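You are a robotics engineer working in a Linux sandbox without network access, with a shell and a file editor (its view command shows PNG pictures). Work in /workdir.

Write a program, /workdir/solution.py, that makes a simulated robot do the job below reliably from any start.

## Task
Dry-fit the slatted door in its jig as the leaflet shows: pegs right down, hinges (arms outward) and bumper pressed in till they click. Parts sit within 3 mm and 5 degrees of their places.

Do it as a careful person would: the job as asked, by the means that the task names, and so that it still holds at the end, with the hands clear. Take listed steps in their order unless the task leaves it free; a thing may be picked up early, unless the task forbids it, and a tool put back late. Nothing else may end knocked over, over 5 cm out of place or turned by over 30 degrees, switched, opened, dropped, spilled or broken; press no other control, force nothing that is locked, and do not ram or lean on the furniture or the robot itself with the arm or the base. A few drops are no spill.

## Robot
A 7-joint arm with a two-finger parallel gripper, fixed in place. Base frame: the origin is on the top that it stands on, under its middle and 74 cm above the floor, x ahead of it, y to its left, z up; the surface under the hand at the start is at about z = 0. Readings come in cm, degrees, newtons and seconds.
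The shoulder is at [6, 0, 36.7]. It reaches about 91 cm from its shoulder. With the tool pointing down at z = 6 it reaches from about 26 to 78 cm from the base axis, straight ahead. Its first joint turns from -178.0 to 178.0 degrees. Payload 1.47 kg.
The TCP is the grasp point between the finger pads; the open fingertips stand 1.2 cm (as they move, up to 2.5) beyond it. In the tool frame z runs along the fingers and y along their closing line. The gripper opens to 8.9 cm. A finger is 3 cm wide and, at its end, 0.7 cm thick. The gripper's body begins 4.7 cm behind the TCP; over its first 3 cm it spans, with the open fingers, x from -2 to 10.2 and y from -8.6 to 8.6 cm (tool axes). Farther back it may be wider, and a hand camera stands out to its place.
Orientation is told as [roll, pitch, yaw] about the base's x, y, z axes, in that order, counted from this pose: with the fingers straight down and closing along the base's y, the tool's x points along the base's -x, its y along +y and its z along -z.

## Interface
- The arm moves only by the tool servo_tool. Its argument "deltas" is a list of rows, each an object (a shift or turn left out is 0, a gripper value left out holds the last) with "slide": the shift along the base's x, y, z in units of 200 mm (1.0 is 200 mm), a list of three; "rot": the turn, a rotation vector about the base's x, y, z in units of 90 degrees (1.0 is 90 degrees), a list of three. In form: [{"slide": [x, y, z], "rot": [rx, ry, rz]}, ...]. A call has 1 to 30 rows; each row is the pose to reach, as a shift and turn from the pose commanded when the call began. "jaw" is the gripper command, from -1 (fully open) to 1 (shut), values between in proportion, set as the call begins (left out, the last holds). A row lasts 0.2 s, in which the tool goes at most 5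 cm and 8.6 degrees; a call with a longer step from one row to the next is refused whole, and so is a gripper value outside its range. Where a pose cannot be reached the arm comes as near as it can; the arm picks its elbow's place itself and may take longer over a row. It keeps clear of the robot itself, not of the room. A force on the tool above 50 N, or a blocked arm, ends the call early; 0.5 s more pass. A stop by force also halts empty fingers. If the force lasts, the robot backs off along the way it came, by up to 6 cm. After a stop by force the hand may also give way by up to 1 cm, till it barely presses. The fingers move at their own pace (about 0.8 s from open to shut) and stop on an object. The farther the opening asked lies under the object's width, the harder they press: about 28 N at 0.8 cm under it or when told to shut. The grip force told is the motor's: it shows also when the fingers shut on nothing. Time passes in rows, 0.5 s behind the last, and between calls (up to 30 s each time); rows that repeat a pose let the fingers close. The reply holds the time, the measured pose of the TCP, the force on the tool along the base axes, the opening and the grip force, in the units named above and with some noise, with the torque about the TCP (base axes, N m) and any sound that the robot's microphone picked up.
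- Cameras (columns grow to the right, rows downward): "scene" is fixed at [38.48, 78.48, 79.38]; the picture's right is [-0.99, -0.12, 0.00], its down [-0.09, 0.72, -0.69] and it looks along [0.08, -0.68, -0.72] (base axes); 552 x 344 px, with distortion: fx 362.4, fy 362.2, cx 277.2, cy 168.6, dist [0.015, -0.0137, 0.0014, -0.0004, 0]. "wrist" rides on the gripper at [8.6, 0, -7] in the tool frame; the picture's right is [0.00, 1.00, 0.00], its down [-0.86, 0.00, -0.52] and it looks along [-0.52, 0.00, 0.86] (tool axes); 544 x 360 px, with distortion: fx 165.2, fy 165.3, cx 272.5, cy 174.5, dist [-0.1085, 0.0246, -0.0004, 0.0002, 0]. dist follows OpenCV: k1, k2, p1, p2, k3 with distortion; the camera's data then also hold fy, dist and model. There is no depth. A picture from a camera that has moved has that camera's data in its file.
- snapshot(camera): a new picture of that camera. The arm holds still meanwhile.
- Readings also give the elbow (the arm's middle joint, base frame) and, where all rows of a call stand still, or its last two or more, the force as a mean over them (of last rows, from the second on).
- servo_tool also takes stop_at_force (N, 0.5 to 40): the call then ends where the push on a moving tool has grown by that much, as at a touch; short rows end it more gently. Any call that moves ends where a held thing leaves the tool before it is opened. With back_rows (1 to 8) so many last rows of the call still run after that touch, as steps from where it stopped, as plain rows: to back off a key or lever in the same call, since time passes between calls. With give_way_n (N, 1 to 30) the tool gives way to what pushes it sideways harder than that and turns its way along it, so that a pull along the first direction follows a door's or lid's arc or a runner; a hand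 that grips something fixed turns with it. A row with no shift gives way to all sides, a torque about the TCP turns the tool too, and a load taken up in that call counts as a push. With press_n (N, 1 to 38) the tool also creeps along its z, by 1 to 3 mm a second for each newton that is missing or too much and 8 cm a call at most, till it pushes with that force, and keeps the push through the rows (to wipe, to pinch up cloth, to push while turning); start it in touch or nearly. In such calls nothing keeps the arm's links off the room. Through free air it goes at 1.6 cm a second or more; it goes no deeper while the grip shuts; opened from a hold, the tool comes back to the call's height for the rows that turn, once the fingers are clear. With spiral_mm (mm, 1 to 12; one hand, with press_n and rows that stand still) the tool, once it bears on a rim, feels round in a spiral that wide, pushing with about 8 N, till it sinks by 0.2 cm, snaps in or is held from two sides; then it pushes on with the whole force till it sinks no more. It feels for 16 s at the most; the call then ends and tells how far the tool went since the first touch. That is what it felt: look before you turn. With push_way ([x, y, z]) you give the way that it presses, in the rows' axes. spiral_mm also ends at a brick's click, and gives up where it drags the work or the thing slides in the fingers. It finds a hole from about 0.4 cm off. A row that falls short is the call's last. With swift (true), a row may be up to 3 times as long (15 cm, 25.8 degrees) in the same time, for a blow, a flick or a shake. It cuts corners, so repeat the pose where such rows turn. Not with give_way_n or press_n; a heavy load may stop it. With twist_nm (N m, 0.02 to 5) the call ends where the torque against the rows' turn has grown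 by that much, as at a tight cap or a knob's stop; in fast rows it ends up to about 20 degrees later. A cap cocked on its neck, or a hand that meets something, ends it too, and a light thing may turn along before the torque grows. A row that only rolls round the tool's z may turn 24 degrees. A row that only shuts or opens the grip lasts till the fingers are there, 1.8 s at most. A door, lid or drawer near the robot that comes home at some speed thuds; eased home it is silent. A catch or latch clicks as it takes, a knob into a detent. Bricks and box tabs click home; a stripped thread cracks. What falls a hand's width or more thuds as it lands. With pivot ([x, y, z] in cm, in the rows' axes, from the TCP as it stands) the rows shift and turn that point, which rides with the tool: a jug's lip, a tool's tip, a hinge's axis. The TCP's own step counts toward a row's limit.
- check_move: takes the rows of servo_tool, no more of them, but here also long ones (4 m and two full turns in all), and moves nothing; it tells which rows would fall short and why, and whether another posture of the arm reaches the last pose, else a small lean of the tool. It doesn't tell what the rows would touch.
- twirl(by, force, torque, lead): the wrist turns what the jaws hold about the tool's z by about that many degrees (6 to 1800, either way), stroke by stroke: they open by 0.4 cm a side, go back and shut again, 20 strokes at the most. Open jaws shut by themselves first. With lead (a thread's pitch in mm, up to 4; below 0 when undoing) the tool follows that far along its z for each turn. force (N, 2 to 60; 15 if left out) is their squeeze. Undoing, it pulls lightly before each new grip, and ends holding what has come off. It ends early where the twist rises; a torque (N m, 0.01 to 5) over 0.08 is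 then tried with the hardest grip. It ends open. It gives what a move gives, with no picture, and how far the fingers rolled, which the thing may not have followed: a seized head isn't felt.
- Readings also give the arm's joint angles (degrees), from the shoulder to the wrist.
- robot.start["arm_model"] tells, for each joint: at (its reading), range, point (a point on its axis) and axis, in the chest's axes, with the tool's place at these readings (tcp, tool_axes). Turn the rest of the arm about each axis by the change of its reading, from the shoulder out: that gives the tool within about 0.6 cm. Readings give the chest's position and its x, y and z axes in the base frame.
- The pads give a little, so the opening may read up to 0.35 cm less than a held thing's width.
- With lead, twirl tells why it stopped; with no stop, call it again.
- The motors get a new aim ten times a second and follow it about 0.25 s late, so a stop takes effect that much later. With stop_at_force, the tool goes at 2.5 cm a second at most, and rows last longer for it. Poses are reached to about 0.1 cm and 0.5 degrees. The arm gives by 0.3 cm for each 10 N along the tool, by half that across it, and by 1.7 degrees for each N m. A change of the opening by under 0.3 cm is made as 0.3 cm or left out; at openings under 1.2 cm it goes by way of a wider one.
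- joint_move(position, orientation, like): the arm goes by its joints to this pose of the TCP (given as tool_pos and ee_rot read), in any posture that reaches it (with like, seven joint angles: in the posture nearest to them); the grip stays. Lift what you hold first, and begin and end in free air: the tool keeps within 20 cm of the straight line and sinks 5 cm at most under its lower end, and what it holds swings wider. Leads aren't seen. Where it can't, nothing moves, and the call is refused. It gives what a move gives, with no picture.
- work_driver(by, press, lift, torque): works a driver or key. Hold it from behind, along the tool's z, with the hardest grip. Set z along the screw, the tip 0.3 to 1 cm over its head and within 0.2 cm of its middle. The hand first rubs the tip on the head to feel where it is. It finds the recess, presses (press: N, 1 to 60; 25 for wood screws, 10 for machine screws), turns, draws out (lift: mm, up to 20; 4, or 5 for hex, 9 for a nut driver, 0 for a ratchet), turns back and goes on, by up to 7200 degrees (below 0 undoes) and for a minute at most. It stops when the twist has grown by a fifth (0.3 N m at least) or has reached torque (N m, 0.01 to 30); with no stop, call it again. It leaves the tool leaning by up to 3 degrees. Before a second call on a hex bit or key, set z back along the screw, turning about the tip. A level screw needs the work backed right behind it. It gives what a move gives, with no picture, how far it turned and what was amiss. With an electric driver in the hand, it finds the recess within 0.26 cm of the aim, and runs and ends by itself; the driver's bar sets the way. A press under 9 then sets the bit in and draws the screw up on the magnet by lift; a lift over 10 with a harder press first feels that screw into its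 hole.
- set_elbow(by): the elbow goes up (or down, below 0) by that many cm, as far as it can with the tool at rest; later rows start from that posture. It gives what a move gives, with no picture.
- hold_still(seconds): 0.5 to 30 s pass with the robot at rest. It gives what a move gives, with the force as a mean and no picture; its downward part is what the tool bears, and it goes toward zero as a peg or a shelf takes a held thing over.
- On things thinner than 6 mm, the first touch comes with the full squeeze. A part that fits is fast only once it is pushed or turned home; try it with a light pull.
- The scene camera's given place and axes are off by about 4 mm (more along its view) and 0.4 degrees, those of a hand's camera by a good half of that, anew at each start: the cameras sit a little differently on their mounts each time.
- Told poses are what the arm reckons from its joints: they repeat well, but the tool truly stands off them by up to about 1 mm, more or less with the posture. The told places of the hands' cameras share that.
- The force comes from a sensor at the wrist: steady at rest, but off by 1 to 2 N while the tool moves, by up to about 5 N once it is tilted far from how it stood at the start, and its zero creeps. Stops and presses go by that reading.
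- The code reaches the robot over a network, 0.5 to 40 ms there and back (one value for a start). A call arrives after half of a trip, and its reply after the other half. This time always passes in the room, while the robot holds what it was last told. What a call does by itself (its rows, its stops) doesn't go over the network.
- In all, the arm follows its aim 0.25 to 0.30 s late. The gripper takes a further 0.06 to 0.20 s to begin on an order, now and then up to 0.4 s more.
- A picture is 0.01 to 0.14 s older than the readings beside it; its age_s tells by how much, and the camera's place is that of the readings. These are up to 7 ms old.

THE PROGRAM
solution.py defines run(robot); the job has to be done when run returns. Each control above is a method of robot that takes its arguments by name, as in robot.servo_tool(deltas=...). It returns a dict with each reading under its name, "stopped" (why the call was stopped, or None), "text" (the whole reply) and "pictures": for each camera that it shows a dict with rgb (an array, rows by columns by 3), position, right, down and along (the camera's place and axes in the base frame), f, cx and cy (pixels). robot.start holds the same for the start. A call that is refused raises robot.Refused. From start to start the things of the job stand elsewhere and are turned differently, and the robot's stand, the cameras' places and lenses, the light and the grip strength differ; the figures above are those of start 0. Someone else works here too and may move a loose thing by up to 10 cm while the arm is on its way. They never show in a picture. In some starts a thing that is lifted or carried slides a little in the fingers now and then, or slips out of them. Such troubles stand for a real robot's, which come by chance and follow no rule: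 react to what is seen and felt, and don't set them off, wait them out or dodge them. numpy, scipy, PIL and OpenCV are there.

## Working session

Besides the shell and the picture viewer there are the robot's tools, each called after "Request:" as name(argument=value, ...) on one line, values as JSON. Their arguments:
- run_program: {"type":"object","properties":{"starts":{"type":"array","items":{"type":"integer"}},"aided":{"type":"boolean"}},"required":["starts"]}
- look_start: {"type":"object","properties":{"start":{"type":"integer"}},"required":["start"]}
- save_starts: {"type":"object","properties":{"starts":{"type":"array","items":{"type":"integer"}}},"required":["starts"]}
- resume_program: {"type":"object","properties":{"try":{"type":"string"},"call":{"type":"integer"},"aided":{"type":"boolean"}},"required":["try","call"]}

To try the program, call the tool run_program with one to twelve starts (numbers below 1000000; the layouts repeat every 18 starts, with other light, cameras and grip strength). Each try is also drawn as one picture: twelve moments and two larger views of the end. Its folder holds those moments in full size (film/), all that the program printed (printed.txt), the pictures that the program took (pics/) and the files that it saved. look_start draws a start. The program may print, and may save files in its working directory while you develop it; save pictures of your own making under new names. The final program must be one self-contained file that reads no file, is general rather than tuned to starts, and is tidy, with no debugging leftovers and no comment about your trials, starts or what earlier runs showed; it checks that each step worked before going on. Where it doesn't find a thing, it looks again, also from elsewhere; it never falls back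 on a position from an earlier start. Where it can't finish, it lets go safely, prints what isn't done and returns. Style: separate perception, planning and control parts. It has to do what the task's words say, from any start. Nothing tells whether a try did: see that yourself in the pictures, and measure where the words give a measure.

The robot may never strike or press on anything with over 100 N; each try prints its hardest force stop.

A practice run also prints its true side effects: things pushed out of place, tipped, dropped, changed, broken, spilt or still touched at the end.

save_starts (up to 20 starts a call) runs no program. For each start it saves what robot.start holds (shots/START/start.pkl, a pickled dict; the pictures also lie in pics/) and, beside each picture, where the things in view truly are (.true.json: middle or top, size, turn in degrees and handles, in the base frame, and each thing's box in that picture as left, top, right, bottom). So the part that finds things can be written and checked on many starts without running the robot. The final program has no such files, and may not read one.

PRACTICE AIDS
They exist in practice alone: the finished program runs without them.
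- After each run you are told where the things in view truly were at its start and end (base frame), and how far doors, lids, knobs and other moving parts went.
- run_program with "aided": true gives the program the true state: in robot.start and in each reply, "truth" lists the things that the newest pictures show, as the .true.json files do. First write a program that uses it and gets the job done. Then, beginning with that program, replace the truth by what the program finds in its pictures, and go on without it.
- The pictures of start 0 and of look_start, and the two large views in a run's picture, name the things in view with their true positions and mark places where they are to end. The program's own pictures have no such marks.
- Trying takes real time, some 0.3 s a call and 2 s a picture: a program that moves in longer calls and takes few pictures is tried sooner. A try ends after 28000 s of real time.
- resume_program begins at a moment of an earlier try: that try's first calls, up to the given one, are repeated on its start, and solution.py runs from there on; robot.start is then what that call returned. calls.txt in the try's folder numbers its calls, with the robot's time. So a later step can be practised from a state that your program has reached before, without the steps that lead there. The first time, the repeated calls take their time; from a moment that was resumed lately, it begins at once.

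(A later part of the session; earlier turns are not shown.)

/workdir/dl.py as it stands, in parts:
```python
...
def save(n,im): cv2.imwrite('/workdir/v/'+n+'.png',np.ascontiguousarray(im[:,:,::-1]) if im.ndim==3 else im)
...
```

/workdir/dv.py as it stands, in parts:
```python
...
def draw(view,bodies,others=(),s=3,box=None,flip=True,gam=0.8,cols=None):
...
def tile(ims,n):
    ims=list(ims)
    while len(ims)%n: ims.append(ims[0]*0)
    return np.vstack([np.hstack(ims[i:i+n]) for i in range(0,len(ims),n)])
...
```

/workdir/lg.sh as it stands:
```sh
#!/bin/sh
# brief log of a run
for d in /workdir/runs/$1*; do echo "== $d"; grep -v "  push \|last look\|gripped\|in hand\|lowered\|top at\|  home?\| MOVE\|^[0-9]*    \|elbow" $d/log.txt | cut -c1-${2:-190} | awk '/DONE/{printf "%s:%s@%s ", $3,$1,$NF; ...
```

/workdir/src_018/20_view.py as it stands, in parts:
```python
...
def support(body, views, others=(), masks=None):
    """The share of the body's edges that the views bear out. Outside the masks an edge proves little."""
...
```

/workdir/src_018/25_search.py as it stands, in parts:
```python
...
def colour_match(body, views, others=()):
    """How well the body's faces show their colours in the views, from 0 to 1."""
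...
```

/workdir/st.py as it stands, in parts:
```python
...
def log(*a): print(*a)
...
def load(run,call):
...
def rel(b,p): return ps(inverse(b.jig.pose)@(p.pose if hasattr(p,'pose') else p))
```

```bash
cd /workdir; ./lg.sh 022 230
```

```text
== /workdir/runs/022_start20
29 stock hinge stile 0.77(-27.9,-0.5,2.1 T0) 0.00(-19.9,-0.5,2.1 T1) 0.00(-27.9,-4.7,2.1 T1) 0.00(-27.9,3.6,2.1 T1) 0.00(-19.9,-4.7,2.2 T1) 0.00(-19.9,3.6,2.2 T1)
29 stock bumper stile 0.65(-19.9,-0.5,2.1 T1) 0.32(-19.9,3.6,2.2 T1) 0.29(-19.9,-4.7,2.2 T1) 0.24(-19.9,-8.8,2.1 T2) 0.18(-35.4,5.5,2.3 T2) 0.00(-35.6,-1.7,2.2 T2)
29 stock rail 0.78(-35.7,1.5,2.1 T0) 0.68(-46.6,-0.3,2.0 T13) 0.32(-35.7,-1.5,2.1 T0) 0.23(-35.7,7.8,2.1 T0) 0.20(-35.7,-9.4,2.1 T0) 0.17(-35.7,-5.3,2.1 T0) 0.14(-44.3,-6.8,2.1 T10)
29 stock slat 0.67(19.9,7.3,1.6 T2) 0.62(25.0,7.3,1.6 T3) 0.61(35.0,7.2,1.7 T0) 0.61(30.0,7.3,1.6 T0) 0.56(39.9,7.0,1.9 T5) 0.35(30.0,2.0,1.7 T2) 0.26(25.0,1.7,1.6 T1) 0.25(20.0,1.6,1.6 T2) 0.21(34.8,1.9,1.8 T2)
29 stock hinge 0.44(17.9,-18.9,1.9 T77) 0.20(50.7,15.5,2.1 T75) 0.18(48.2,-24.2,1.8 T86) 0.17(20.3,-22.5,1.9 T76) 0.17(39.7,-21.5,2.9 T1) 0.13(31.1,-22.5,1.8 T111)
29 stock bumper 0.36(39.6,-20.7,0.9 T87) 0.29(19.5,-20.3,0.6 T92) 0.22(18.0,-18.3,0.7 T90) 0.17(19.9,-18.7,1.2 T5) 0.16(17.9,-20.0,0.8 T92) 0.09(31.9,6.2,1.8 T88)
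29 jig [52.35 11.36 -0.08 | 0.0 -0.1 134.9] mount [-0.08 0.09 -0.13 | -0.3 0.3 -0.3] ['[30.01 0.09 -0.13 | -0.0 0.1 0.0]', '[-37.45 -0.51 0.15 | -0.0 0.1 0.2]']
33 SETBACK the hinge stile is not as it was seen
38 inspect hinge stile 0.74(-28.8,-3.5,2.1 T0) 0.00(-28.8,-3.5,2.1 T0) 0.00(-28.7,-7.6,2.1 T1) 0.00(-28.8,0.7,2.2 T1) 0.00(-28.8,2.9,2.1 T1) 0.00(-28.8,4.9,2.2 T1)
0:52@99.8 1:67@128.9 
78   spiral -0.11 [-0.37 -1.25  6.61] stopped in row 5: it sank and bears again, or is h
2:82@163.5 
89 review [np.float64(0.53)] [-0.10 -0.03 -0.04 | 0.0 -0.0 0.0]
94 dragged [70.36 -17.45 5.89 | 179.9 -32.6 -15.1] [85.67 -21.61 5.77 | 180.0 -32.1 -15.1] [ 2.3 -1.1  4.9] None
100 inspect rail 0.83(-33.4,7.0,2.1 T0) 0.30(-30.8,5.5,2.1 T0) 0.26(-33.9,5.9,2.0 T8) 0.26(-32.7,8.2,2.1 T1) 0.25(-32.8,7.9,2.1 T6) 0.24(-34.1,5.9,2.1 T2)
3:116@233.4 
129   spiral 1.59 [-1.05 -0.34  7.71] None
131   slid? 0.27 0.59 [-0.40 0.00 0.40 | -0.0 12.0 0.0]
4:147@300.1 
154 review [np.float64(0.55)] [-0.11 -0.00 -0.05 | -0.0 -0.0 -0.0]
166   spiral -0.07 [-1.46  0.02  6.98] stopped in row 5: it sank and bears again, or is h
5:179@349.0 
186 review [np.float64(0.52)] [-0.13 -0.04 -0.07 | -0.0 -0.0 -0.0]
6:217@404.2 
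229   spiral 0.06 [-1.73 -0.01  4.89] stopped in row 5: it sank and bears again, or is h
7:247@447.4 
254 review [np.float64(0.54)] [-0.12 0.01 -0.08 | -0.0 -0.0 -0.1]
263   slid? 0.47 0.69 [0.27 -0.01 0.38 | -0.0 -5.3 0.0]
267   spiral -0.24 [-2.31  1.26  6.12] stopped in row 5: it sank and bears again, or is h
8:271@490.6 
278 review [np.float64(0.59)] [-0.07 0.02 -0.09 | -0.0 -0.0 -0.0]
285 SETBACK the slat slipped out
293 inspect slat 0.51(1.8,-3.5,3.7 T7) 0.40(-5.9,-4.1,2.9 T6) 0.32(-6.7,-4.4,3.0 T3) 0.32(4.1,-3.3,3.6 T2) 0.27(-0.0,-4.1,3.2 T0) 0.25(-4.8,-4.3,4.2 T5)
9:310@560.4 
313 SETBACK the slat is not as it was seen
318 inspect slat 0.52(29.9,7.3,1.8 T16) 0.16(29.0,7.3,1.9 T1) 0.15(29.3,7.4,2.0 T1) 0.15(31.3,8.7,1.9 T4)
321 SETBACK the slat is not as it was seen
326 inspect slat 0.56(30.0,7.3,1.7 T13) 0.15(29.6,9.1,1.8 T2) 0.14(30.9,7.1,2.0 T3)
10:343@625.8 11:358@655.7 
367   slid? 0.34 0.63 [0.29 0.02 0.38 | -0.0 -5.4 0.1]
371   spiral -0.21 [-2.58  1.14  7.02] stopped in row 5: it sank and bears again, or is h
12:378@695.1 
384 review [np.float64(0.53)] [-0.01 0.02 -0.10 | -0.0 -0.0 0.2]
13:416@749.4 
430 stock hinge 0.45(17.8,-19.0,2.0 T81) 0.27(55.3,18.6,1.7 T110) 0.27(34.7,-22.4,1.9 T85) 0.23(31.5,-21.0,1.8 T88) 0.18(28.6,-22.5,1.9 T78) 0.18(40.6,-20.9,2.2 T82)
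437 inspect hinge 0.54(17.8,-19.0,1.8 T81) 0.39(17.8,-19.0,1.8 T83) 0.32(17.5,-19.4,1.8 T94) 0.31(17.7,-19.1,1.7 T78) 0.29(17.2,-19.6,1.9 T87) 0.26(18.7,-19.2,1.9 T98)
443 inspect hinge 0.53(17.8,-19.0,1.8 T81) 0.46(17.9,-19.0,1.7 T81) 0.31(17.7,-19.1,1.9 T79) 0.27(17.5,-19.7,1.9 T100) 0.25(18.4,-19.0,1.9 T98) 0.24(19.0,-20.5,1.7 T102)
443 TURN hinge 2.75 [15.84 -17.46 3.88 | 158.0 14.6 118.0] [-28.65 8.12 7.15 | -179.9 -65.1 164.8]
470 inspect hinge 0.50(-30.4,8.5,4.3 T1) 0.25(-28.6,8.1,4.3 T0) 0.23(-31.2,8.1,4.3 T1) 0.20(-30.4,7.6,2.7 T98) 0.19(-30.2,8.7,4.1 T2) 0.19(-30.3,8.4,4.1 T1)
14:502@922.2 
517 stock bumper 0.55(39.4,-21.0,0.7 T92) 0.42(54.9,11.7,0.8 T89) 0.34(51.7,-22.8,0.7 T90) 0.33(51.5,-21.8,0.9 T89) 0.32(53.4,11.1,0.7 T4) 0.10(15.3,-15.7,0.5 T90)
523 inspect bumper 0.49(39.4,-20.9,0.7 T85) 0.31(40.3,-21.3,0.7 T86) 0.29(39.0,-21.3,0.6 T88) 0.28(39.7,-20.8,0.8 T91) 0.27(39.6,-21.4,0.9 T91) 0.25(39.6,-20.7,0.7 T93)
523 TURN bumper 1.46 [39.22 -20.89 2.91 | -175.2 -0.0 -109.2] [37.04 1.75 4.14 | 179.9 -0.1 -117.6]
545 inspect bumper 0.44(36.8,1.5,2.0 T89) 0.32(37.6,1.1,2.0 T84) 0.28(37.0,1.4,1.9 T89) 0.27(36.9,1.3,1.8 T95) 0.26(37.1,1.1,2.0 T86) 0.24(37.1,1.2,2.0 T85)
551 inspect bumper 0.50(36.8,1.5,2.0 T88) 0.31(37.7,1.1,1.8 T88) 0.28(37.3,1.3,1.8 T11) 0.27(36.8,1.2,2.0 T89) 0.26(37.0,1.8,2.0 T97) 0.23(37.3,1.1,2.1 T91)
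551 TURN bumper 3.11 [38.81 0.49 3.94 | -179.9 -61.9 152.8] [35.70 3.08 4.37 | -179.9 25.9 134.9]
577 inspect bumper 0.73(36.9,1.9,2.1 T1) 0.29(36.8,2.0,2.1 T86) 0.25(36.7,1.9,2.0 T88) 0.24(37.2,1.9,2.3 T98) 0.22(36.8,1.7,2.3 T96) 0.22(37.0,1.7,2.3 T90)
586 SETBACK the bumper slipped out
596 inspect bumper 0.69(18.2,0.6,2.1 T1) 0.28(18.3,0.8,2.2 T92) 0.27(17.9,0.5,2.3 T96) 0.26(17.9,0.7,2.4 T91) 0.26(18.2,-0.1,2.0 T82) 0.24(18.7,0.8,2.2 T79)
15:622@1169.2 
629 review [np.float64(0.51)] [-0.04 -0.04 -0.10 | -0.0 -0.0 0.1]
629 door 1.72 1.81 1.59 2.07 2.00 1.60 1.05 1.94 1.46 1.58 1.56 1.48 0.89 1.20 1.25 2.10

== /workdir/runs/022_start34
30 stock hinge stile 0.78(-28.5,1.0,2.1 T0) 0.00(-20.4,0.9,2.1 T0) 0.00(-28.4,5.1,2.0 T1) 0.00(-20.4,5.0,2.1 T0) 0.00(-28.5,-3.2,2.1 T0) 0.00(-20.5,-3.3,2.0 T0)
30 stock bumper stile 0.69(-20.4,0.9,2.1 T0) 0.35(-20.5,-3.3,2.0 T0) 0.33(-20.4,5.0,2.1 T0) 0.23(-36.4,0.0,1.8 T6) 0.21(-35.9,7.0,2.1 T3) 0.14(-36.0,3.6,2.0 T4)
30 stock rail 0.81(-36.2,3.1,2.1 T0) 0.71(-46.9,-5.4,2.1 T16) 0.34(-36.2,6.1,2.1 T0) 0.32(-36.2,0.1,2.1 T0) 0.21(-36.3,-6.7,2.1 T0) 0.18(-36.3,-3.3,2.1 T0) 0.16(-48.2,-9.2,1.4 T13)
30 stock slat 0.68(40.0,7.2,1.7 T3) 0.63(30.0,7.2,1.8 T2) 0.62(25.0,7.2,1.7 T2) 0.62(20.0,7.1,1.8 T1) 0.59(34.9,7.2,1.7 T2) 0.37(25.0,1.9,1.7 T2) 0.29(30.0,1.5,1.8 T2) 0.25(20.0,1.4,1.8 T2) 0.12(34.5,1.8,1.8 T1)
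30 stock hinge 0.51(32.8,-17.5,2.0 T76) 0.43(47.9,-21.3,2.1 T79) 0.28(15.6,-9.8,2.0 T99) 0.21(56.6,7.7,1.7 T80) 0.19(30.5,-19.8,2.1 T82) 0.19(36.0,-17.4,2.0 T85)
30 stock bumper 0.24(37.0,-20.1,0.9 T93) 0.24(51.8,-22.5,0.9 T89) 0.20(15.4,-13.4,0.7 T90) 0.18(16.4,-11.9,1.1 T10) 0.17(15.9,-6.2,0.7 T83) 0.15(16.7,-13.5,2.1 T92)
30 jig [44.98 -19.00 -0.00 | -0.0 0.0 89.9] mount [0.06 0.26 0.15 | -0.1 -0.1 -0.1] ['[29.97 0.00 -0.03 | 0.0 0.1 -0.0]', '[-29.68 1.06 -0.01 | 0.0 0.0 0.2]']
0:45@102.7 
49 SETBACK the bumper stile is not as it was seen
54 inspect bumper stile 0.79(-29.3,-0.6,2.0 T0) 0.41(-29.3,-0.6,2.0 T1) 0.38(-29.1,3.6,2.0 T1) 0.36(-29.4,-4.8,2.1 T1) 0.28(-29.0,7.7,2.0 T1) 0.16(-29.3,3.5,2.0 T3)
1:69@147.8 
80   spiral -0.12 [-1.03  0.48  6.54] stopped in row 5: it sank and bears again, or is h
2:84@186.7 
91 review [np.float64(0.54)] [-0.10 -0.06 -0.04 | -0.0 -0.0 -0.1]
101 inspect rail 0.73(-46.9,-5.4,1.9 T10) 0.32(-45.9,-2.6,2.2 T8) 0.26(-46.1,-5.7,2.4 T3) 0.26(-48.1,-8.3,1.2 T3) 0.22(-47.9,-5.1,0.9 T3) 0.12(-47.0,-3.6,2.0 T3)
106 dragged [41.14 -57.25 5.72 | -179.9 -15.4 -58.5] [46.11 -65.23 5.71 | -179.8 -14.8 -58.5] [ 1.5 -2.4  5. ] None
112 inspect rail 0.83(-38.9,-0.5,2.0 T0) 0.33(-39.8,-3.3,2.0 T1) 0.33(-39.7,-0.2,2.0 T1) 0.28(-37.7,-0.8,1.9 T6) 0.28(-40.1,-0.1,1.9 T6) 0.25(-37.6,-0.9,2.0 T1)
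123   spiral -0.16 [-1.07 -0.35  6.61] None
3:127@278.6 
134 review [np.float64(0.57)] [-0.08 -0.09 -0.05 | 0.0 -0.0 -0.0]
146   spiral 1.55 [-0.77  1.15  7.92] None
148   slid? 0.19 0.54 [-0.85 0.01 0.38 | -0.0 12.0 0.0]
151   spiral -0.21 [-0.85 -0.28  7.49] stopped in row 5: it sank and bears again, or is h
4:161@354.7 
168 review [np.float64(0.56)] [-0.06 -0.06 -0.06 | 0.0 -0.0 0.0]
5:190@403.8 6:217@451.5 7:241@488.8 
252   spiral 0.08 [-1.33  0.53  5.91] stopped in row 5: it sank and bears again, or is h
8:259@520.3 
265 review [np.float64(0.6)] [-0.10 -0.09 -0.07 | 0.0 -0.0 0.2]
277   spiral 0.08 [-1.47  0.84  6.27] stopped in row 5: it sank and bears again, or is h
9:281@558.6 
288 review [np.float64(0.57)] [-0.06 -0.06 -0.09 | 0.0 -0.0 0.2]
10:306@602.7 
318   spiral 0.05 [-1.04  0.11  7.37] stopped in row 5: it sank and bears again, or is h
11:325@640.3 
331 review [np.float64(0.59)] [0.00 -0.01 -0.11 | 0.0 -0.0 0.0]
12:347@677.6 
354 inspect hinge 0.52(32.8,-17.5,2.0 T78) 0.31(32.9,-17.2,1.8 T82) 0.25(32.6,-17.4,1.5 T89) 0.25(32.6,-16.8,3.2 T99) 0.25(32.7,-18.1,1.7 T95) 0.24(32.8,-17.5,2.0 T109)
354 TURN hinge 2.24 [35.64 -17.56 4.46 | -160.3 21.0 19.3] [35.42 6.28 7.52 | 179.9 -55.0 -29.9]
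367   slid? 0.45 0.55 [0.32 -0.03 0.07 | -0.0 -6.6 -0.1]
382 inspect hinge 0.58(36.6,5.8,4.4 T1) 0.27(34.9,6.7,4.4 T2) 0.20(37.4,5.3,2.2 T106) 0.19(37.5,5.2,2.9 T75) 0.19(36.4,6.5,4.2 T1) 0.19(35.9,6.4,4.4 T1)
13:412@800.3 
426 stock hinge 0.36(47.9,-21.2,2.1 T79) 0.26(51.0,-21.2,2.1 T80) 0.25(16.0,-10.2,2.2 T88) 0.19(56.3,7.5,1.8 T76) 0.15(17.3,-13.9,1.9 T100) 0.13(40.3,-21.9,1.8 T100)
434 inspect hinge 0.22(50.8,-23.7,2.0 T82) 0.20(49.3,-23.1,1.7 T102) 0.20(51.6,-23.6,2.0 T86) 0.19(46.7,-23.2,2.1 T99) 0.19(47.5,-23.7,1.9 T79) 0.19(51.3,-23.9,1.8 T80)
440 inspect hinge 0.22(49.8,-23.3,2.1 T97) 0.22(55.1,-25.0,2.2 T108) 0.19(55.2,-23.3,2.1 T99) 0.18(50.7,-24.0,2.0 T79) 0.18(48.1,-23.8,1.9 T81) 0.17(53.0,-24.8,1.8 T101)
447 inspect hinge 0.32(16.0,-10.1,2.6 T92) 0.30(15.7,-9.7,1.9 T105) 0.30(15.9,-10.0,2.2 T78) 0.28(15.3,-9.7,2.0 T100) 0.26(16.4,-10.1,2.1 T101) 0.26(16.4,-10.2,1.8 T88)
455 inspect hinge 0.20(59.8,10.6,1.8 T100) 0.19(60.2,6.7,2.1 T107) 0.18(59.8,6.1,1.9 T99) 0.18(60.5,4.4,2.0 T98) 0.17(60.0,7.6,2.1 T109) 0.17(59.6,8.7,2.0 T84)
461 stock hinge 0.39(-5.6,19.6,1.9 T85) 0.31(-5.1,18.1,4.2 T84) 0.26(-12.5,19.5,4.0 T110) 0.21(-11.8,16.7,5.7 T77) 0.21(9.4,-21.7,2.3 T77)
470 inspect hinge 0.20(-5.3,20.9,2.2 T98) 0.18(-2.6,21.5,1.9 T107) 0.17(-6.5,21.0,2.0 T108) 0.16(-3.0,20.7,2.1 T111) 0.15(-5.2,20.9,2.0 T83)
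478 inspect hinge 0.30(-2.5,22.1,2.1 T98) 0.25(-2.0,22.0,2.2 T93) 0.24(-1.0,21.6,1.8 T103) 0.23(-5.9,22.0,2.0 T98) 0.22(-6.0,21.3,2.1 T85) 0.22(-6.2,21.3,1.7 T87)
486 inspect hinge 0.29(-15.1,21.3,1.8 T84) 0.28(-15.0,21.3,2.0 T98) 0.24(-15.7,18.7,2.0 T83) 0.23(-15.9,18.5,1.5 T91) 0.22(-15.0,18.7,1.9 T78) 0.22(-16.3,20.2,2.0 T108)
492 inspect hinge 0.25(-15.4,20.9,2.1 T84) 0.23(-15.3,18.1,3.0 T100) 0.23(-14.5,21.0,1.7 T100) 0.23(-11.6,20.7,2.0 T83) 0.21(-10.7,20.9,2.1 T81) 0.21(-10.4,20.7,2.2 T101)
501 stock hinge 0.30(-60.0,1.2,2.1 T78) 0.22(-60.4,9.7,1.6 T111) 0.21(-60.2,-3.8,2.0 T86) 0.19(-33.9,17.8,3.2 T99) 0.16(-17.7,16.9,3.0 T98) 0.08(-14.0,1.9,3.1 T89)
508 inspect hinge 0.24(-61.3,5.2,1.9 T76) 0.20(-60.3,4.3,1.4 T86) 0.20(-62.0,3.4,1.8 T98) 0.20(-61.4,1.3,1.9 T77) 0.19(-61.5,5.1,1.9 T76) 0.19(-60.7,4.4,2.3 T94)
517 inspect hinge 0.20(-60.7,6.2,2.0 T81) 0.18(-60.6,6.5,1.9 T106) 0.16(-60.8,6.2,2.1 T100) 0.16(-59.4,13.9,2.0 T98) 0.16(-60.3,13.9,2.8 T4) 0.15(-60.7,6.2,1.8 T79)
526 inspect hinge 0.20(-60.4,-3.3,1.9 T100) 0.17(-61.3,-3.5,2.8 T2) 0.17(-61.2,-3.9,2.0 T85) 0.16(-60.2,-4.7,2.0 T85) 0.16(-60.2,-7.4,1.9 T86) 0.16(-61.4,-3.2,1.9 T77)
535 inspect hinge 0.26(-33.3,21.3,2.4 T99) 0.25(-33.1,21.9,1.9 T95) 0.24(-33.2,20.7,1.8 T90) 0.23(-33.4,21.3,2.4 T107) 0.23(-33.5,20.7,2.2 T84) 0.23(-33.8,20.9,1.9 T71)
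535 SETBACK no hinge is to be seen
549 stock hinge 0.24(16.1,-10.3,2.1 T86) 0.18(34.1,-21.7,2.2 T87) 0.16(37.6,-21.8,2.0 T83) 0.16(17.8,-11.9,4.3 T2) 0.14(15.9,-13.7,1.8 T94) 0.13(18.6,-8.2,3.3 T111)
556 inspect hinge 0.36(16.0,-10.1,2.6 T92) 0.30(15.9,-10.1,2.1 T80) 0.30(15.7,-9.7,1.9 T100) 0.27(15.8,-9.7,1.9 T105) 0.26(16.6,-10.3,1.7 T98) 0.24(15.7,-9.6,1.8 T108)
563 inspect hinge 0.21(34.0,-23.7,2.0 T99) 0.20(37.3,-23.8,1.9 T97) 0.18(34.3,-22.2,2.0 T85) 0.18(36.6,-25.0,1.9 T101) 0.16(37.0,-25.4,2.0 T79) 0.14(38.1,-23.6,2.1 T83)
570 inspect hinge 0.23(36.2,-23.5,1.8 T96) 0.20(33.2,-23.5,1.9 T96) 0.18(36.5,-22.2,2.0 T99) 0.18(37.9,-21.7,1.9 T96) 0.17(36.2,-23.0,2.0 T99) 0.16(37.3,-19.5,3.0 T2)
576 inspect hinge 0.35(15.6,-9.7,1.8 T101) 0.34(16.0,-10.0,2.5 T91) 0.24(15.8,-10.1,3.2 T103) 0.24(15.9,-10.1,3.0 T80) 0.24(16.0,-10.1,2.9 T103) 0.24(16.4,-10.1,3.1 T85)
582 stock hinge 0.26(-0.3,18.6,4.5 T86) 0.24(-5.2,18.5,4.1 T82) 0.20(-9.2,18.7,3.7 T100) 0.20(-12.5,18.5,4.1 T108) 0.20(14.1,-10.6,4.2 T98) 0.14(-6.9,16.8,5.8 T85)
589 inspect hinge 0.27(-2.2,21.4,1.7 T86) 0.24(-2.6,22.1,2.2 T102) 0.23(-0.7,21.4,1.6 T88) 0.22(-0.5,22.1,2.0 T99) 0.20(-2.4,21.7,2.2 T105) 0.19(-0.3,21.9,2.2 T106)
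597 inspect hinge 0.25(-9.5,22.0,2.2 T101) 0.24(-2.6,21.9,2.0 T105) 0.24(-2.4,21.9,2.2 T97) 0.23(-1.5,21.3,1.8 T98) 0.22(-2.4,21.7,2.0 T89)
604 inspect hinge 0.23(-6.7,22.1,2.0 T102) 0.23(-13.4,22.0,1.8 T110) 0.22(-13.2,21.7,2.1 T95) 0.17(-6.0,21.5,1.6 T89) 0.14(-10.6,21.2,1.9 T106)
611 inspect hinge 0.26(-15.0,21.4,1.8 T87) 0.22(-9.8,21.8,1.7 T99) 0.21(-14.8,21.9,1.9 T100) 0.19(-16.6,21.4,2.0 T88) 0.19(-14.9,18.8,2.2 T77) 0.18(-16.4,18.7,1.9 T81)
619 stock hinge 0.27(-60.1,5.6,1.8 T79) 0.26(-58.1,9.0,2.0 T77) 0.20(-26.3,17.8,3.3 T110) 0.18(-14.1,-3.0,3.9 T2) 0.18(-13.8,1.3,2.9 T87) 0.08(-29.5,17.6,3.4 T108)
625 inspect hinge 0.19(-61.2,1.8,1.9 T99) 0.15(-61.3,6.3,1.9 T99) 0.15(-61.2,6.1,1.9 T109) 0.14(-61.5,6.6,1.5 T86) 0.14(-61.8,9.1,2.0 T79) 0.13(-61.3,2.6,2.0 T83)
631 inspect hinge 0.19(-61.5,5.0,1.8 T77) 0.16(-60.9,6.8,2.2 T83) 0.14(-60.2,11.8,2.9 T1) 0.14(-60.8,5.4,2.2 T105) 0.13(-59.7,11.1,2.0 T108) 0.12(-60.5,7.8,2.1 T106)
638 inspect hinge 0.19(-29.7,21.7,2.3 T87) 0.17(-28.6,21.5,2.0 T99) 0.16(-29.1,21.6,1.9 T93) 0.16(-24.6,21.5,2.1 T103) 0.16(-24.4,21.5,1.9 T98) 0.15(-25.1,20.6,2.1 T111)
644 inspect hinge 0.23(-14.0,-3.0,4.2 T1) 0.20(-13.6,-1.2,4.2 T101) 0.19(-13.5,1.1,4.1 T100) 0.19(-13.7,0.9,4.0 T93) 0.18(-13.2,-0.9,4.0 T108) 0.18(-14.3,0.5,4.1 T2)
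644 SETBACK no hinge is to be seen
658 stock hinge 0.23(16.1,-10.2,2.1 T82) 0.13(34.2,-21.7,2.0 T91) 0.12(18.3,-8.1,3.2 T100) 0.11(49.1,-18.7,2.1 T106) 0.09(16.3,-14.1,3.2 T97)
665 inspect hinge 0.34(16.0,-10.1,2.6 T92) 0.30(15.6,-9.7,2.0 T99) 0.30(15.9,-10.0,2.2 T79) 0.27(15.7,-9.8,2.0 T104) 0.27(16.3,-11.2,2.0 T83) 0.25(16.6,-10.2,1.9 T98)
671 stock hinge 0.29(2.7,19.2,3.3 T87) 0.28(-2.1,19.0,3.8 T96) 0.20(12.5,-22.5,1.9 T77) 0.18(-2.0,15.1,6.0 T93) 0.16(13.8,18.0,2.2 T107)
678 inspect hinge 0.23(-0.4,21.8,2.1 T97) 0.22(-1.5,21.9,1.9 T97)
687 inspect hinge 0.27(-1.8,22.2,2.1 T98) 0.25(-0.8,21.8,1.9 T98) 0.23(-5.8,21.8,1.8 T99) 0.22(-6.2,21.8,1.8 T96) 0.20(-2.6,21.9,1.8 T100) 0.20(-0.3,21.8,2.1 T111)
693 inspect hinge 0.18(16.3,-23.5,1.8 T100) 0.17(16.3,-23.5,2.1 T108) 0.16(14.0,-23.5,1.8 T98) 0.16(11.8,-23.6,1.7 T99) 0.16(9.4,-24.3,1.9 T78) 0.16(8.6,-24.1,1.9 T80)
699 inspect hinge 0.19(-0.8,19.2,1.9 T112) 0.18(1.9,19.2,2.1 T88) 0.17(1.7,19.1,4.1 T75) 0.16(1.6,19.2,2.2 T102) 0.14(1.3,19.1,4.1 T91) 0.14(-5.5,17.8,5.7 T1)
707 stock hinge 0.23(-59.6,5.3,1.8 T80) 0.23(-58.5,10.9,2.1 T105) 0.20(-31.3,17.9,3.0 T90) 0.17(-14.1,-3.1,4.1 T2) 0.15(-25.2,18.1,3.1 T81) 0.13(-14.0,1.0,3.1 T84)
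713 inspect hinge 0.17(-61.1,6.2,2.2 T99) 0.17(-60.4,2.6,1.5 T89) 0.17(-61.1,3.2,2.1 T98) 0.16(-61.1,7.0,1.6 T87) 0.15(-61.7,6.4,2.0 T79) 0.14(-60.6,6.6,2.1 T104)
719 inspect hinge 0.18(-61.2,13.8,1.6 T86) 0.15(-58.4,14.2,2.1 T84) 0.15(-60.4,13.4,3.1 T1) 0.13(-60.3,13.2,1.6 T89) 0.12(-60.1,14.6,0.8 T112) 0.12(-60.1,15.0,0.8 T109)
725 inspect hinge 0.27(-33.3,21.7,2.1 T98) 0.27(-31.9,21.5,2.1 T86) 0.26(-32.9,20.9,2.0 T80) 0.24(-33.3,21.3,1.7 T101) 0.21(-33.0,20.7,2.0 T89) 0.21(-33.5,21.6,2.1 T83)
733 inspect hinge 0.22(-13.9,-3.0,4.0 T1) 0.21(-13.7,0.5,4.0 T98) 0.20(-13.8,0.5,3.1 T97) 0.19(-14.1,-0.1,4.1 T1) 0.17(-13.7,-2.0,4.0 T94) 0.15(-14.0,-3.4,4.0 T100)
733 SETBACK no hinge is to be seen
746 stock hinge 0.34(47.9,-21.4,2.0 T80) 0.27(15.6,-9.7,1.8 T100) 0.19(56.3,7.5,1.8 T80) 0.13(39.5,-21.0,1.9 T100) 0.13(16.2,-12.7,3.3 T97) 0.11(42.6,-20.3,2.0 T85)
754 inspect hinge 0.21(44.4,-23.7,2.0 T81) 0.21(51.3,-23.7,2.2 T81) 0.20(50.8,-23.7,2.1 T79) 0.20(49.1,-21.8,1.6 T101) 0.20(51.4,-24.5,2.1 T98) 0.19(49.3,-23.1,1.9 T102)
761 inspect hinge 0.34(15.9,-10.0,2.5 T93) 0.33(15.7,-9.7,1.8 T101) 0.26(15.8,-9.8,1.9 T106) 0.26(16.2,-11.2,1.9 T80) 0.24(16.0,-11.9,1.9 T96) 0.23(16.2,-10.0,2.2 T104)
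767 inspect hinge 0.20(58.1,8.8,1.9 T100) 0.17(59.0,8.7,2.1 T101) 0.17(58.1,6.4,2.1 T106) 0.16(59.9,7.8,2.0 T79) 0.16(56.1,11.3,1.9 T75) 0.16(57.0,9.1,2.2 T84)
773 stock hinge 0.41(-14.1,17.8,4.1 T73) 0.38(-12.8,14.7,6.0 T69) 0.24(2.4,18.9,3.8 T86) 0.22(-0.9,18.6,4.1 T109) 0.21(-8.6,18.7,3.9 T79) 0.19(6.2,18.3,4.2 T83)
779 inspect hinge 0.26(-17.8,21.8,2.0 T103) 0.25(-15.4,21.5,1.9 T82) 0.21(-12.9,21.9,2.3 T84) 0.21(-16.3,18.7,2.0 T79) 0.20(-14.9,21.5,2.3 T110) 0.19(-18.1,21.6,2.1 T104)
785 inspect hinge 0.20(-16.6,18.7,1.8 T82) 0.18(-16.2,18.8,3.3 T76) 0.17(-15.0,18.8,2.2 T76) 0.17(-15.3,18.8,3.1 T77) 0.17(-16.0,18.6,1.9 T98) 0.17(-17.2,18.9,1.6 T106)
792 inspect hinge 0.25(-1.6,22.2,2.2 T101)
801 inspect hinge 0.25(-1.0,21.5,2.2 T101) 0.24(-2.4,21.6,2.1 T87) 0.19(-2.8,22.1,2.1 T111) 0.18(-0.7,21.2,2.2 T106) 0.17(-2.6,21.1,2.1 T111)
810 stock hinge 0.21(-33.4,17.9,2.8 T87) 0.18(-15.0,18.0,2.1 T104) 0.16(-17.6,16.1,3.0 T109) 0.16(-25.3,17.8,3.2 T107) 0.16(-30.7,17.8,3.1 T83) 0.11(-49.0,-19.6,2.0 T87)
820 inspect hinge 0.26(-33.1,21.7,2.1 T95) 0.25(-32.0,21.5,1.8 T87) 0.24(-33.1,20.7,1.7 T89) 0.20(-33.5,20.3,2.1 T109) 0.17(-33.4,21.2,2.1 T110) 0.16(-32.7,20.8,2.3 T85)
829 inspect hinge 0.25(-15.1,21.3,2.0 T85) 0.20(-18.8,21.9,1.9 T98) 0.20(-16.5,18.6,1.9 T79) 0.20(-15.8,18.9,2.0 T78) 0.18(-16.0,18.9,1.8 T81) 0.18(-18.3,21.5,2.1 T109)
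836 inspect hinge 0.22(-15.3,18.7,1.9 T80) 0.22(-16.8,20.2,2.1 T107) 0.19(-15.9,18.7,1.9 T83) 0.19(-15.2,18.7,1.4 T89) 0.19(-17.0,18.4,2.3 T107) 0.19(-15.8,18.4,2.0 T98)
846 inspect hinge 0.22(-23.4,21.5,2.1 T96) 0.21(-24.7,21.6,2.0 T101) 0.21(-28.9,21.5,2.0 T86) 0.21(-22.8,20.0,2.0 T84) 0.21(-23.2,20.0,1.6 T106) 0.20(-23.8,20.0,1.8 T104)
846 SETBACK no hinge is to be seen
853 review [np.float64(0.56)] [-0.02 -0.01 -0.10 | 0.0 -0.0 -0.1]
881 stock hinge 0.19(15.8,-9.8,2.1 T108) 0.17(34.2,-21.7,2.0 T87) 0.13(37.6,-21.7,2.0 T84) 0.13(16.7,-5.3,3.2 T97) 0.11(16.5,-12.9,3.2 T99) 0.11(49.2,-18.7,2.0 T106)
881 stock bumper 0.49(36.8,-19.8,0.7 T7) 0.19(16.3,-13.4,0.9 T91) 0.19(15.0,-12.5,0.8 T90) 0.13(15.4,-4.0,0.7 T96) 0.13(16.7,-5.2,2.2 T7) 0.10(15.6,-2.3,1.1 T6)
881 jig [44.99 -19.02 -0.10 | 0.0 -0.0 89.8] mount [0.06 0.26 0.15 | -0.1 -0.1 -0.1] ['[29.99 0.05 0.05 | -0.0 0.1 0.1]', '[-31.47 0.95 0.10 | -0.0 0.0 -0.6]']
894 stock hinge 0.24(16.1,-10.1,2.2 T86) 0.17(36.5,-22.1,2.0 T84) 0.15(16.6,-13.5,1.9 T96) 0.11(18.3,-8.2,3.2 T110) 0.08(39.5,-19.6,2.0 T79)
901 inspect hinge 0.32(15.9,-10.0,2.5 T91) 0.29(15.9,-10.0,2.1 T81) 0.27(15.8,-9.7,1.9 T108) 0.24(16.3,-9.9,2.0 T101) 0.22(16.5,-10.1,1.9 T99) 0.20(15.5,-10.0,1.9 T105)
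907 inspect hinge 0.17(36.3,-23.6,1.9 T80) 0.16(33.3,-23.2,1.8 T99) 0.15(37.0,-24.0,1.7 T107) 0.15(36.6,-23.2,1.8 T98) 0.15(40.0,-25.1,2.0 T103) 0.14(36.3,-23.6,1.9 T79)
913 inspect hinge 0.31(15.9,-10.0,2.6 T88) 0.29(15.8,-9.7,1.8 T106) 0.27(15.9,-10.1,1.8 T80) 0.27(15.4,-9.8,1.8 T84) 0.26(15.9,-10.3,2.0 T78) 0.25(16.3,-10.0,1.9 T103)
919 stock hinge 0.38(-14.1,17.6,4.2 T73) 0.33(-12.6,14.7,5.9 T71) 0.24(2.4,18.9,3.8 T85) 0.24(-9.5,19.0,3.4 T100) 0.22(-1.6,19.1,4.0 T84) 0.16(-5.8,18.8,3.7 T87)
925 inspect hinge 0.27(-15.4,21.6,1.9 T81) 0.21(-18.2,21.6,2.0 T104) 0.20(-17.1,21.3,2.0 T103) 0.18(-17.4,21.4,1.9 T84) 0.18(-18.2,21.6,2.2 T98) 0.17(-18.3,21.2,2.1 T102)
933 inspect hinge 0.21(-16.8,18.4,2.0 T83) 0.19(-16.0,18.9,2.5 T107) 0.19(-14.4,18.6,3.8 T85) 0.18(-14.5,18.4,1.9 T80) 0.17(-15.2,18.5,3.0 T80) 0.17(-15.1,18.4,2.0 T79)
940 inspect hinge 0.27(-0.5,22.0,1.7 T99) 0.25(-1.6,22.2,2.1 T100)
949 inspect hinge 0.25(-6.3,21.2,2.0 T86) 0.16(-13.7,21.3,1.9 T101) 0.16(-13.7,21.7,2.0 T110) 0.16(-10.6,21.0,2.1 T100) 0.16(-5.8,22.0,1.8 T99) 0.15(-11.0,20.3,2.1 T105)
957 stock hinge 0.23(-29.6,18.5,2.5 T89) 0.23(-34.2,18.0,3.3 T83) 0.22(-58.5,13.5,1.9 T100) 0.21(-26.2,17.6,3.4 T106) 0.20(-60.0,5.3,2.2 T81) 0.13(-15.1,2.6,2.4 T89)
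964 inspect hinge 0.22(-29.7,21.8,2.1 T97) 0.21(-33.1,21.6,1.8 T97) 0.20(-28.8,21.4,2.0 T82) 0.18(-30.8,21.7,1.9 T97) 0.18(-32.7,21.8,2.0 T84) 0.17(-32.2,22.3,2.2 T106)
971 inspect hinge 0.31(-33.5,21.4,1.9 T100) 0.28(-33.3,21.3,2.4 T99) 0.24(-33.1,21.5,2.1 T85) 0.23(-33.7,21.9,1.9 T109) 0.20(-33.2,20.6,1.9 T87) 0.19(-33.9,20.5,2.2 T107)
977 inspect hinge 0.15(-59.4,10.5,2.3 T83) 0.14(-59.4,9.4,2.1 T84) 0.14(-59.2,12.1,2.1 T109) 0.14(-60.2,17.7,2.8 T1) 0.13(-59.9,9.5,1.9 T95) 0.12(-60.0,15.5,1.9 T85)
984 inspect hinge 0.24(-29.7,21.6,2.0 T98) 0.24(-23.1,21.6,2.0 T102) 0.21(-24.8,21.6,2.0 T101) 0.19(-28.6,21.5,1.9 T83) 0.18(-29.7,21.7,2.0 T83) 0.17(-28.4,21.3,2.0 T105)
984 SETBACK no hinge is to be seen
997 stock hinge 0.29(15.7,-9.6,2.0 T99) 0.18(16.4,-12.1,4.2 T1) 0.16(43.1,-22.3,1.9 T81) 0.16(36.2,-21.6,2.1 T83) 0.14(39.7,-22.5,2.1 T105) 0.08(33.6,-18.8,3.1 T3)
1003 inspect hinge 0.34(15.6,-9.7,1.9 T101) 0.31(16.0,-10.0,2.6 T91) 0.27(16.0,-9.9,2.2 T106) 0.26(15.8,-9.7,2.0 T107) 0.25(16.3,-9.9,2.3 T107) 0.25(16.6,-10.1,2.1 T100)
1009 inspect hinge 0.34(15.8,-9.7,1.8 T106) 0.34(16.0,-10.0,2.5 T89) 0.31(16.0,-10.1,2.0 T78) 0.26(15.6,-9.6,1.8 T100) 0.26(16.5,-10.7,1.8 T81) 0.25(16.6,-10.0,2.0 T100)
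1015 inspect hinge 0.21(47.0,-23.4,1.9 T100) 0.18(42.2,-23.5,1.9 T99) 0.18(40.2,-23.5,1.7 T100) 0.17(44.0,-24.3,1.9 T77) 0.17(42.2,-22.2,1.7 T97) 0.16(42.2,-20.3,1.8 T80)
1022 inspect hinge 0.18(40.1,-24.7,2.0 T96) 0.17(39.2,-23.0,1.9 T98) 0.17(36.9,-24.6,1.9 T99) 0.16(39.9,-25.6,3.0 T1) 0.16(38.9,-23.2,2.3 T83) 0.14(32.7,-24.3,2.0 T108)
1028 stock hinge 0.29(2.7,19.2,3.5 T86) 0.26(-2.1,16.1,5.0 T91) 0.25(-1.9,19.6,3.6 T78) 0.19(6.7,18.9,3.7 T79) 0.18(13.8,18.1,2.1 T111)
1034 inspect hinge 0.25(-0.4,21.9,1.8 T96) 0.19(3.0,22.0,2.0 T95) 0.17(-0.0,21.6,2.0 T109)
1040 inspect hinge 0.19(-6.1,20.0,2.7 T87) 0.19(-0.3,20.2,2.1 T85) 0.18(-5.9,20.3,2.0 T84) 0.17(-0.9,20.2,2.0 T73) 0.16(-2.1,20.2,2.1 T75) 0.15(2.0,20.1,2.1 T84)
1046 inspect hinge 0.29(-0.6,21.6,2.0 T101) 0.23(-5.9,21.9,1.7 T96) 0.16(-2.5,21.6,2.1 T109)
1053 inspect hinge 0.23(3.2,21.6,1.8 T88) 0.18(4.1,20.4,2.7 T2) 0.15(2.8,22.0,2.2 T104)
1061 stock hinge 0.24(-57.9,9.3,2.1 T75) 0.23(-59.6,5.0,2.0 T76) 0.23(-29.6,18.6,2.5 T87) 0.20(-33.7,17.7,3.5 T103) 0.13(-16.9,-12.6,3.4 T110)
1067 inspect hinge 0.19(-61.0,6.4,1.8 T89) 0.17(-61.3,5.1,2.0 T78) 0.15(-59.9,5.0,1.7 T111) 0.15(-59.2,12.3,2.0 T110) 0.14(-59.3,11.5,1.7 T82) 0.14(-59.4,6.8,2.0 T86)
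1073 inspect hinge 0.18(-61.6,5.3,2.0 T84) 0.16(-61.5,2.4,1.9 T76) 0.16(-60.4,2.5,1.6 T89) 0.14(-61.5,8.1,1.0 T108) 0.13(-60.2,8.3,2.1 T86) 0.13(-61.4,6.6,1.4 T89)
1080 inspect hinge 0.23(-31.5,22.2,2.1 T85) 0.23(-33.3,21.8,1.7 T102) 0.23(-32.2,21.6,1.7 T99) 0.21(-30.9,21.9,2.1 T97) 0.21(-31.7,22.5,2.3 T106) 0.19(-32.2,22.3,2.2 T107)
1087 inspect hinge 0.31(-33.3,21.7,1.8 T97) 0.25(-33.6,21.2,2.1 T106) 0.21(-33.6,21.4,2.0 T106) 0.20(-33.4,20.7,2.2 T100) 0.20(-34.2,21.5,1.9 T81) 0.19(-33.0,20.7,2.0 T88)
1087 SETBACK no hinge is to be seen
1087 Traceback (most recent call last):
  File "solution.py", line 2040, in fill
  File "solution.py", line 2015, in advance
  File "solution.py", line 1738, in search
<run_path>.Setback: no hinge is to be seen

During handling of the above exception, another exception occurred:

Traceback (most recent call last):
  File "solution.py", line 2156, in run
  File "solution.py", line 2092, in run
  File "solution.py", line 2082, in run
  File "solution.py", line 2075, in assemble
  File "solution.py", line 2042, in fill
  File "solution.py", line 2102, in log
RuntimeError: too many setbacks
```

```bash
cd /workdir && cat > lg.sh <<'EOF'
#!/bin/sh
# brief log of a run
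for d in /workdir/runs/$1*; do echo "== $d"; grep -v "  push \|last look\|gripped\|in hand\|lowered\|top at\|  home?\| MOVE\|^[0-9]*    \|elbow\| stock \| review \| jig \[\|^  \|^$" $d/log.txt | awk '/DONE/{printf "%s@%s ", $3,$1; n=1; next} /  spiral/{printf "(sp %s) ", $3; n=1; next} / inspect /{ if (++k<=14) {printf "[%s insp %s %s %s] ", $1,$3,$4,$5; n=1}; next} {if(n)print ""; n=0; print substr($0,1,110)}' | head -${2:-40}; echo; done
EOF
cat > t50.py <<'EOF'
from st import *
rows=[]
for call in (447,556):
    b,V,F=load('022_start34',call); p=F[0]
    print(rel(b,p), support(p,V,b.bodies), colour_match(p,V,b.bodies), [round(support(p,[v],b.bodies),2) for v in V])
    rows+= [draw(v,[p],b.bodies,s=4,box=(p.middle,50)) for v in V]
    if call==447: rows+= [draw(v,[],b.bodies,s=4,box=(p.middle,50)) for v in V]
save('a',tile(rows,3))
EOF
python3 t50.py
```

```text
[16.80 -8.17 2.42 | -109.70 -85.16 176.91] 0.39599165692344074 0.8274583758476524 [np.float64(0.44), np.float64(0.34), np.float64(0.39)]
[16.80 -8.18 2.42 | -102.09 -82.81 168.64] 0.44225000875825005 0.8282251334653519 [np.float64(0.49), np.float64(0.41), np.float64(0.39)]
```

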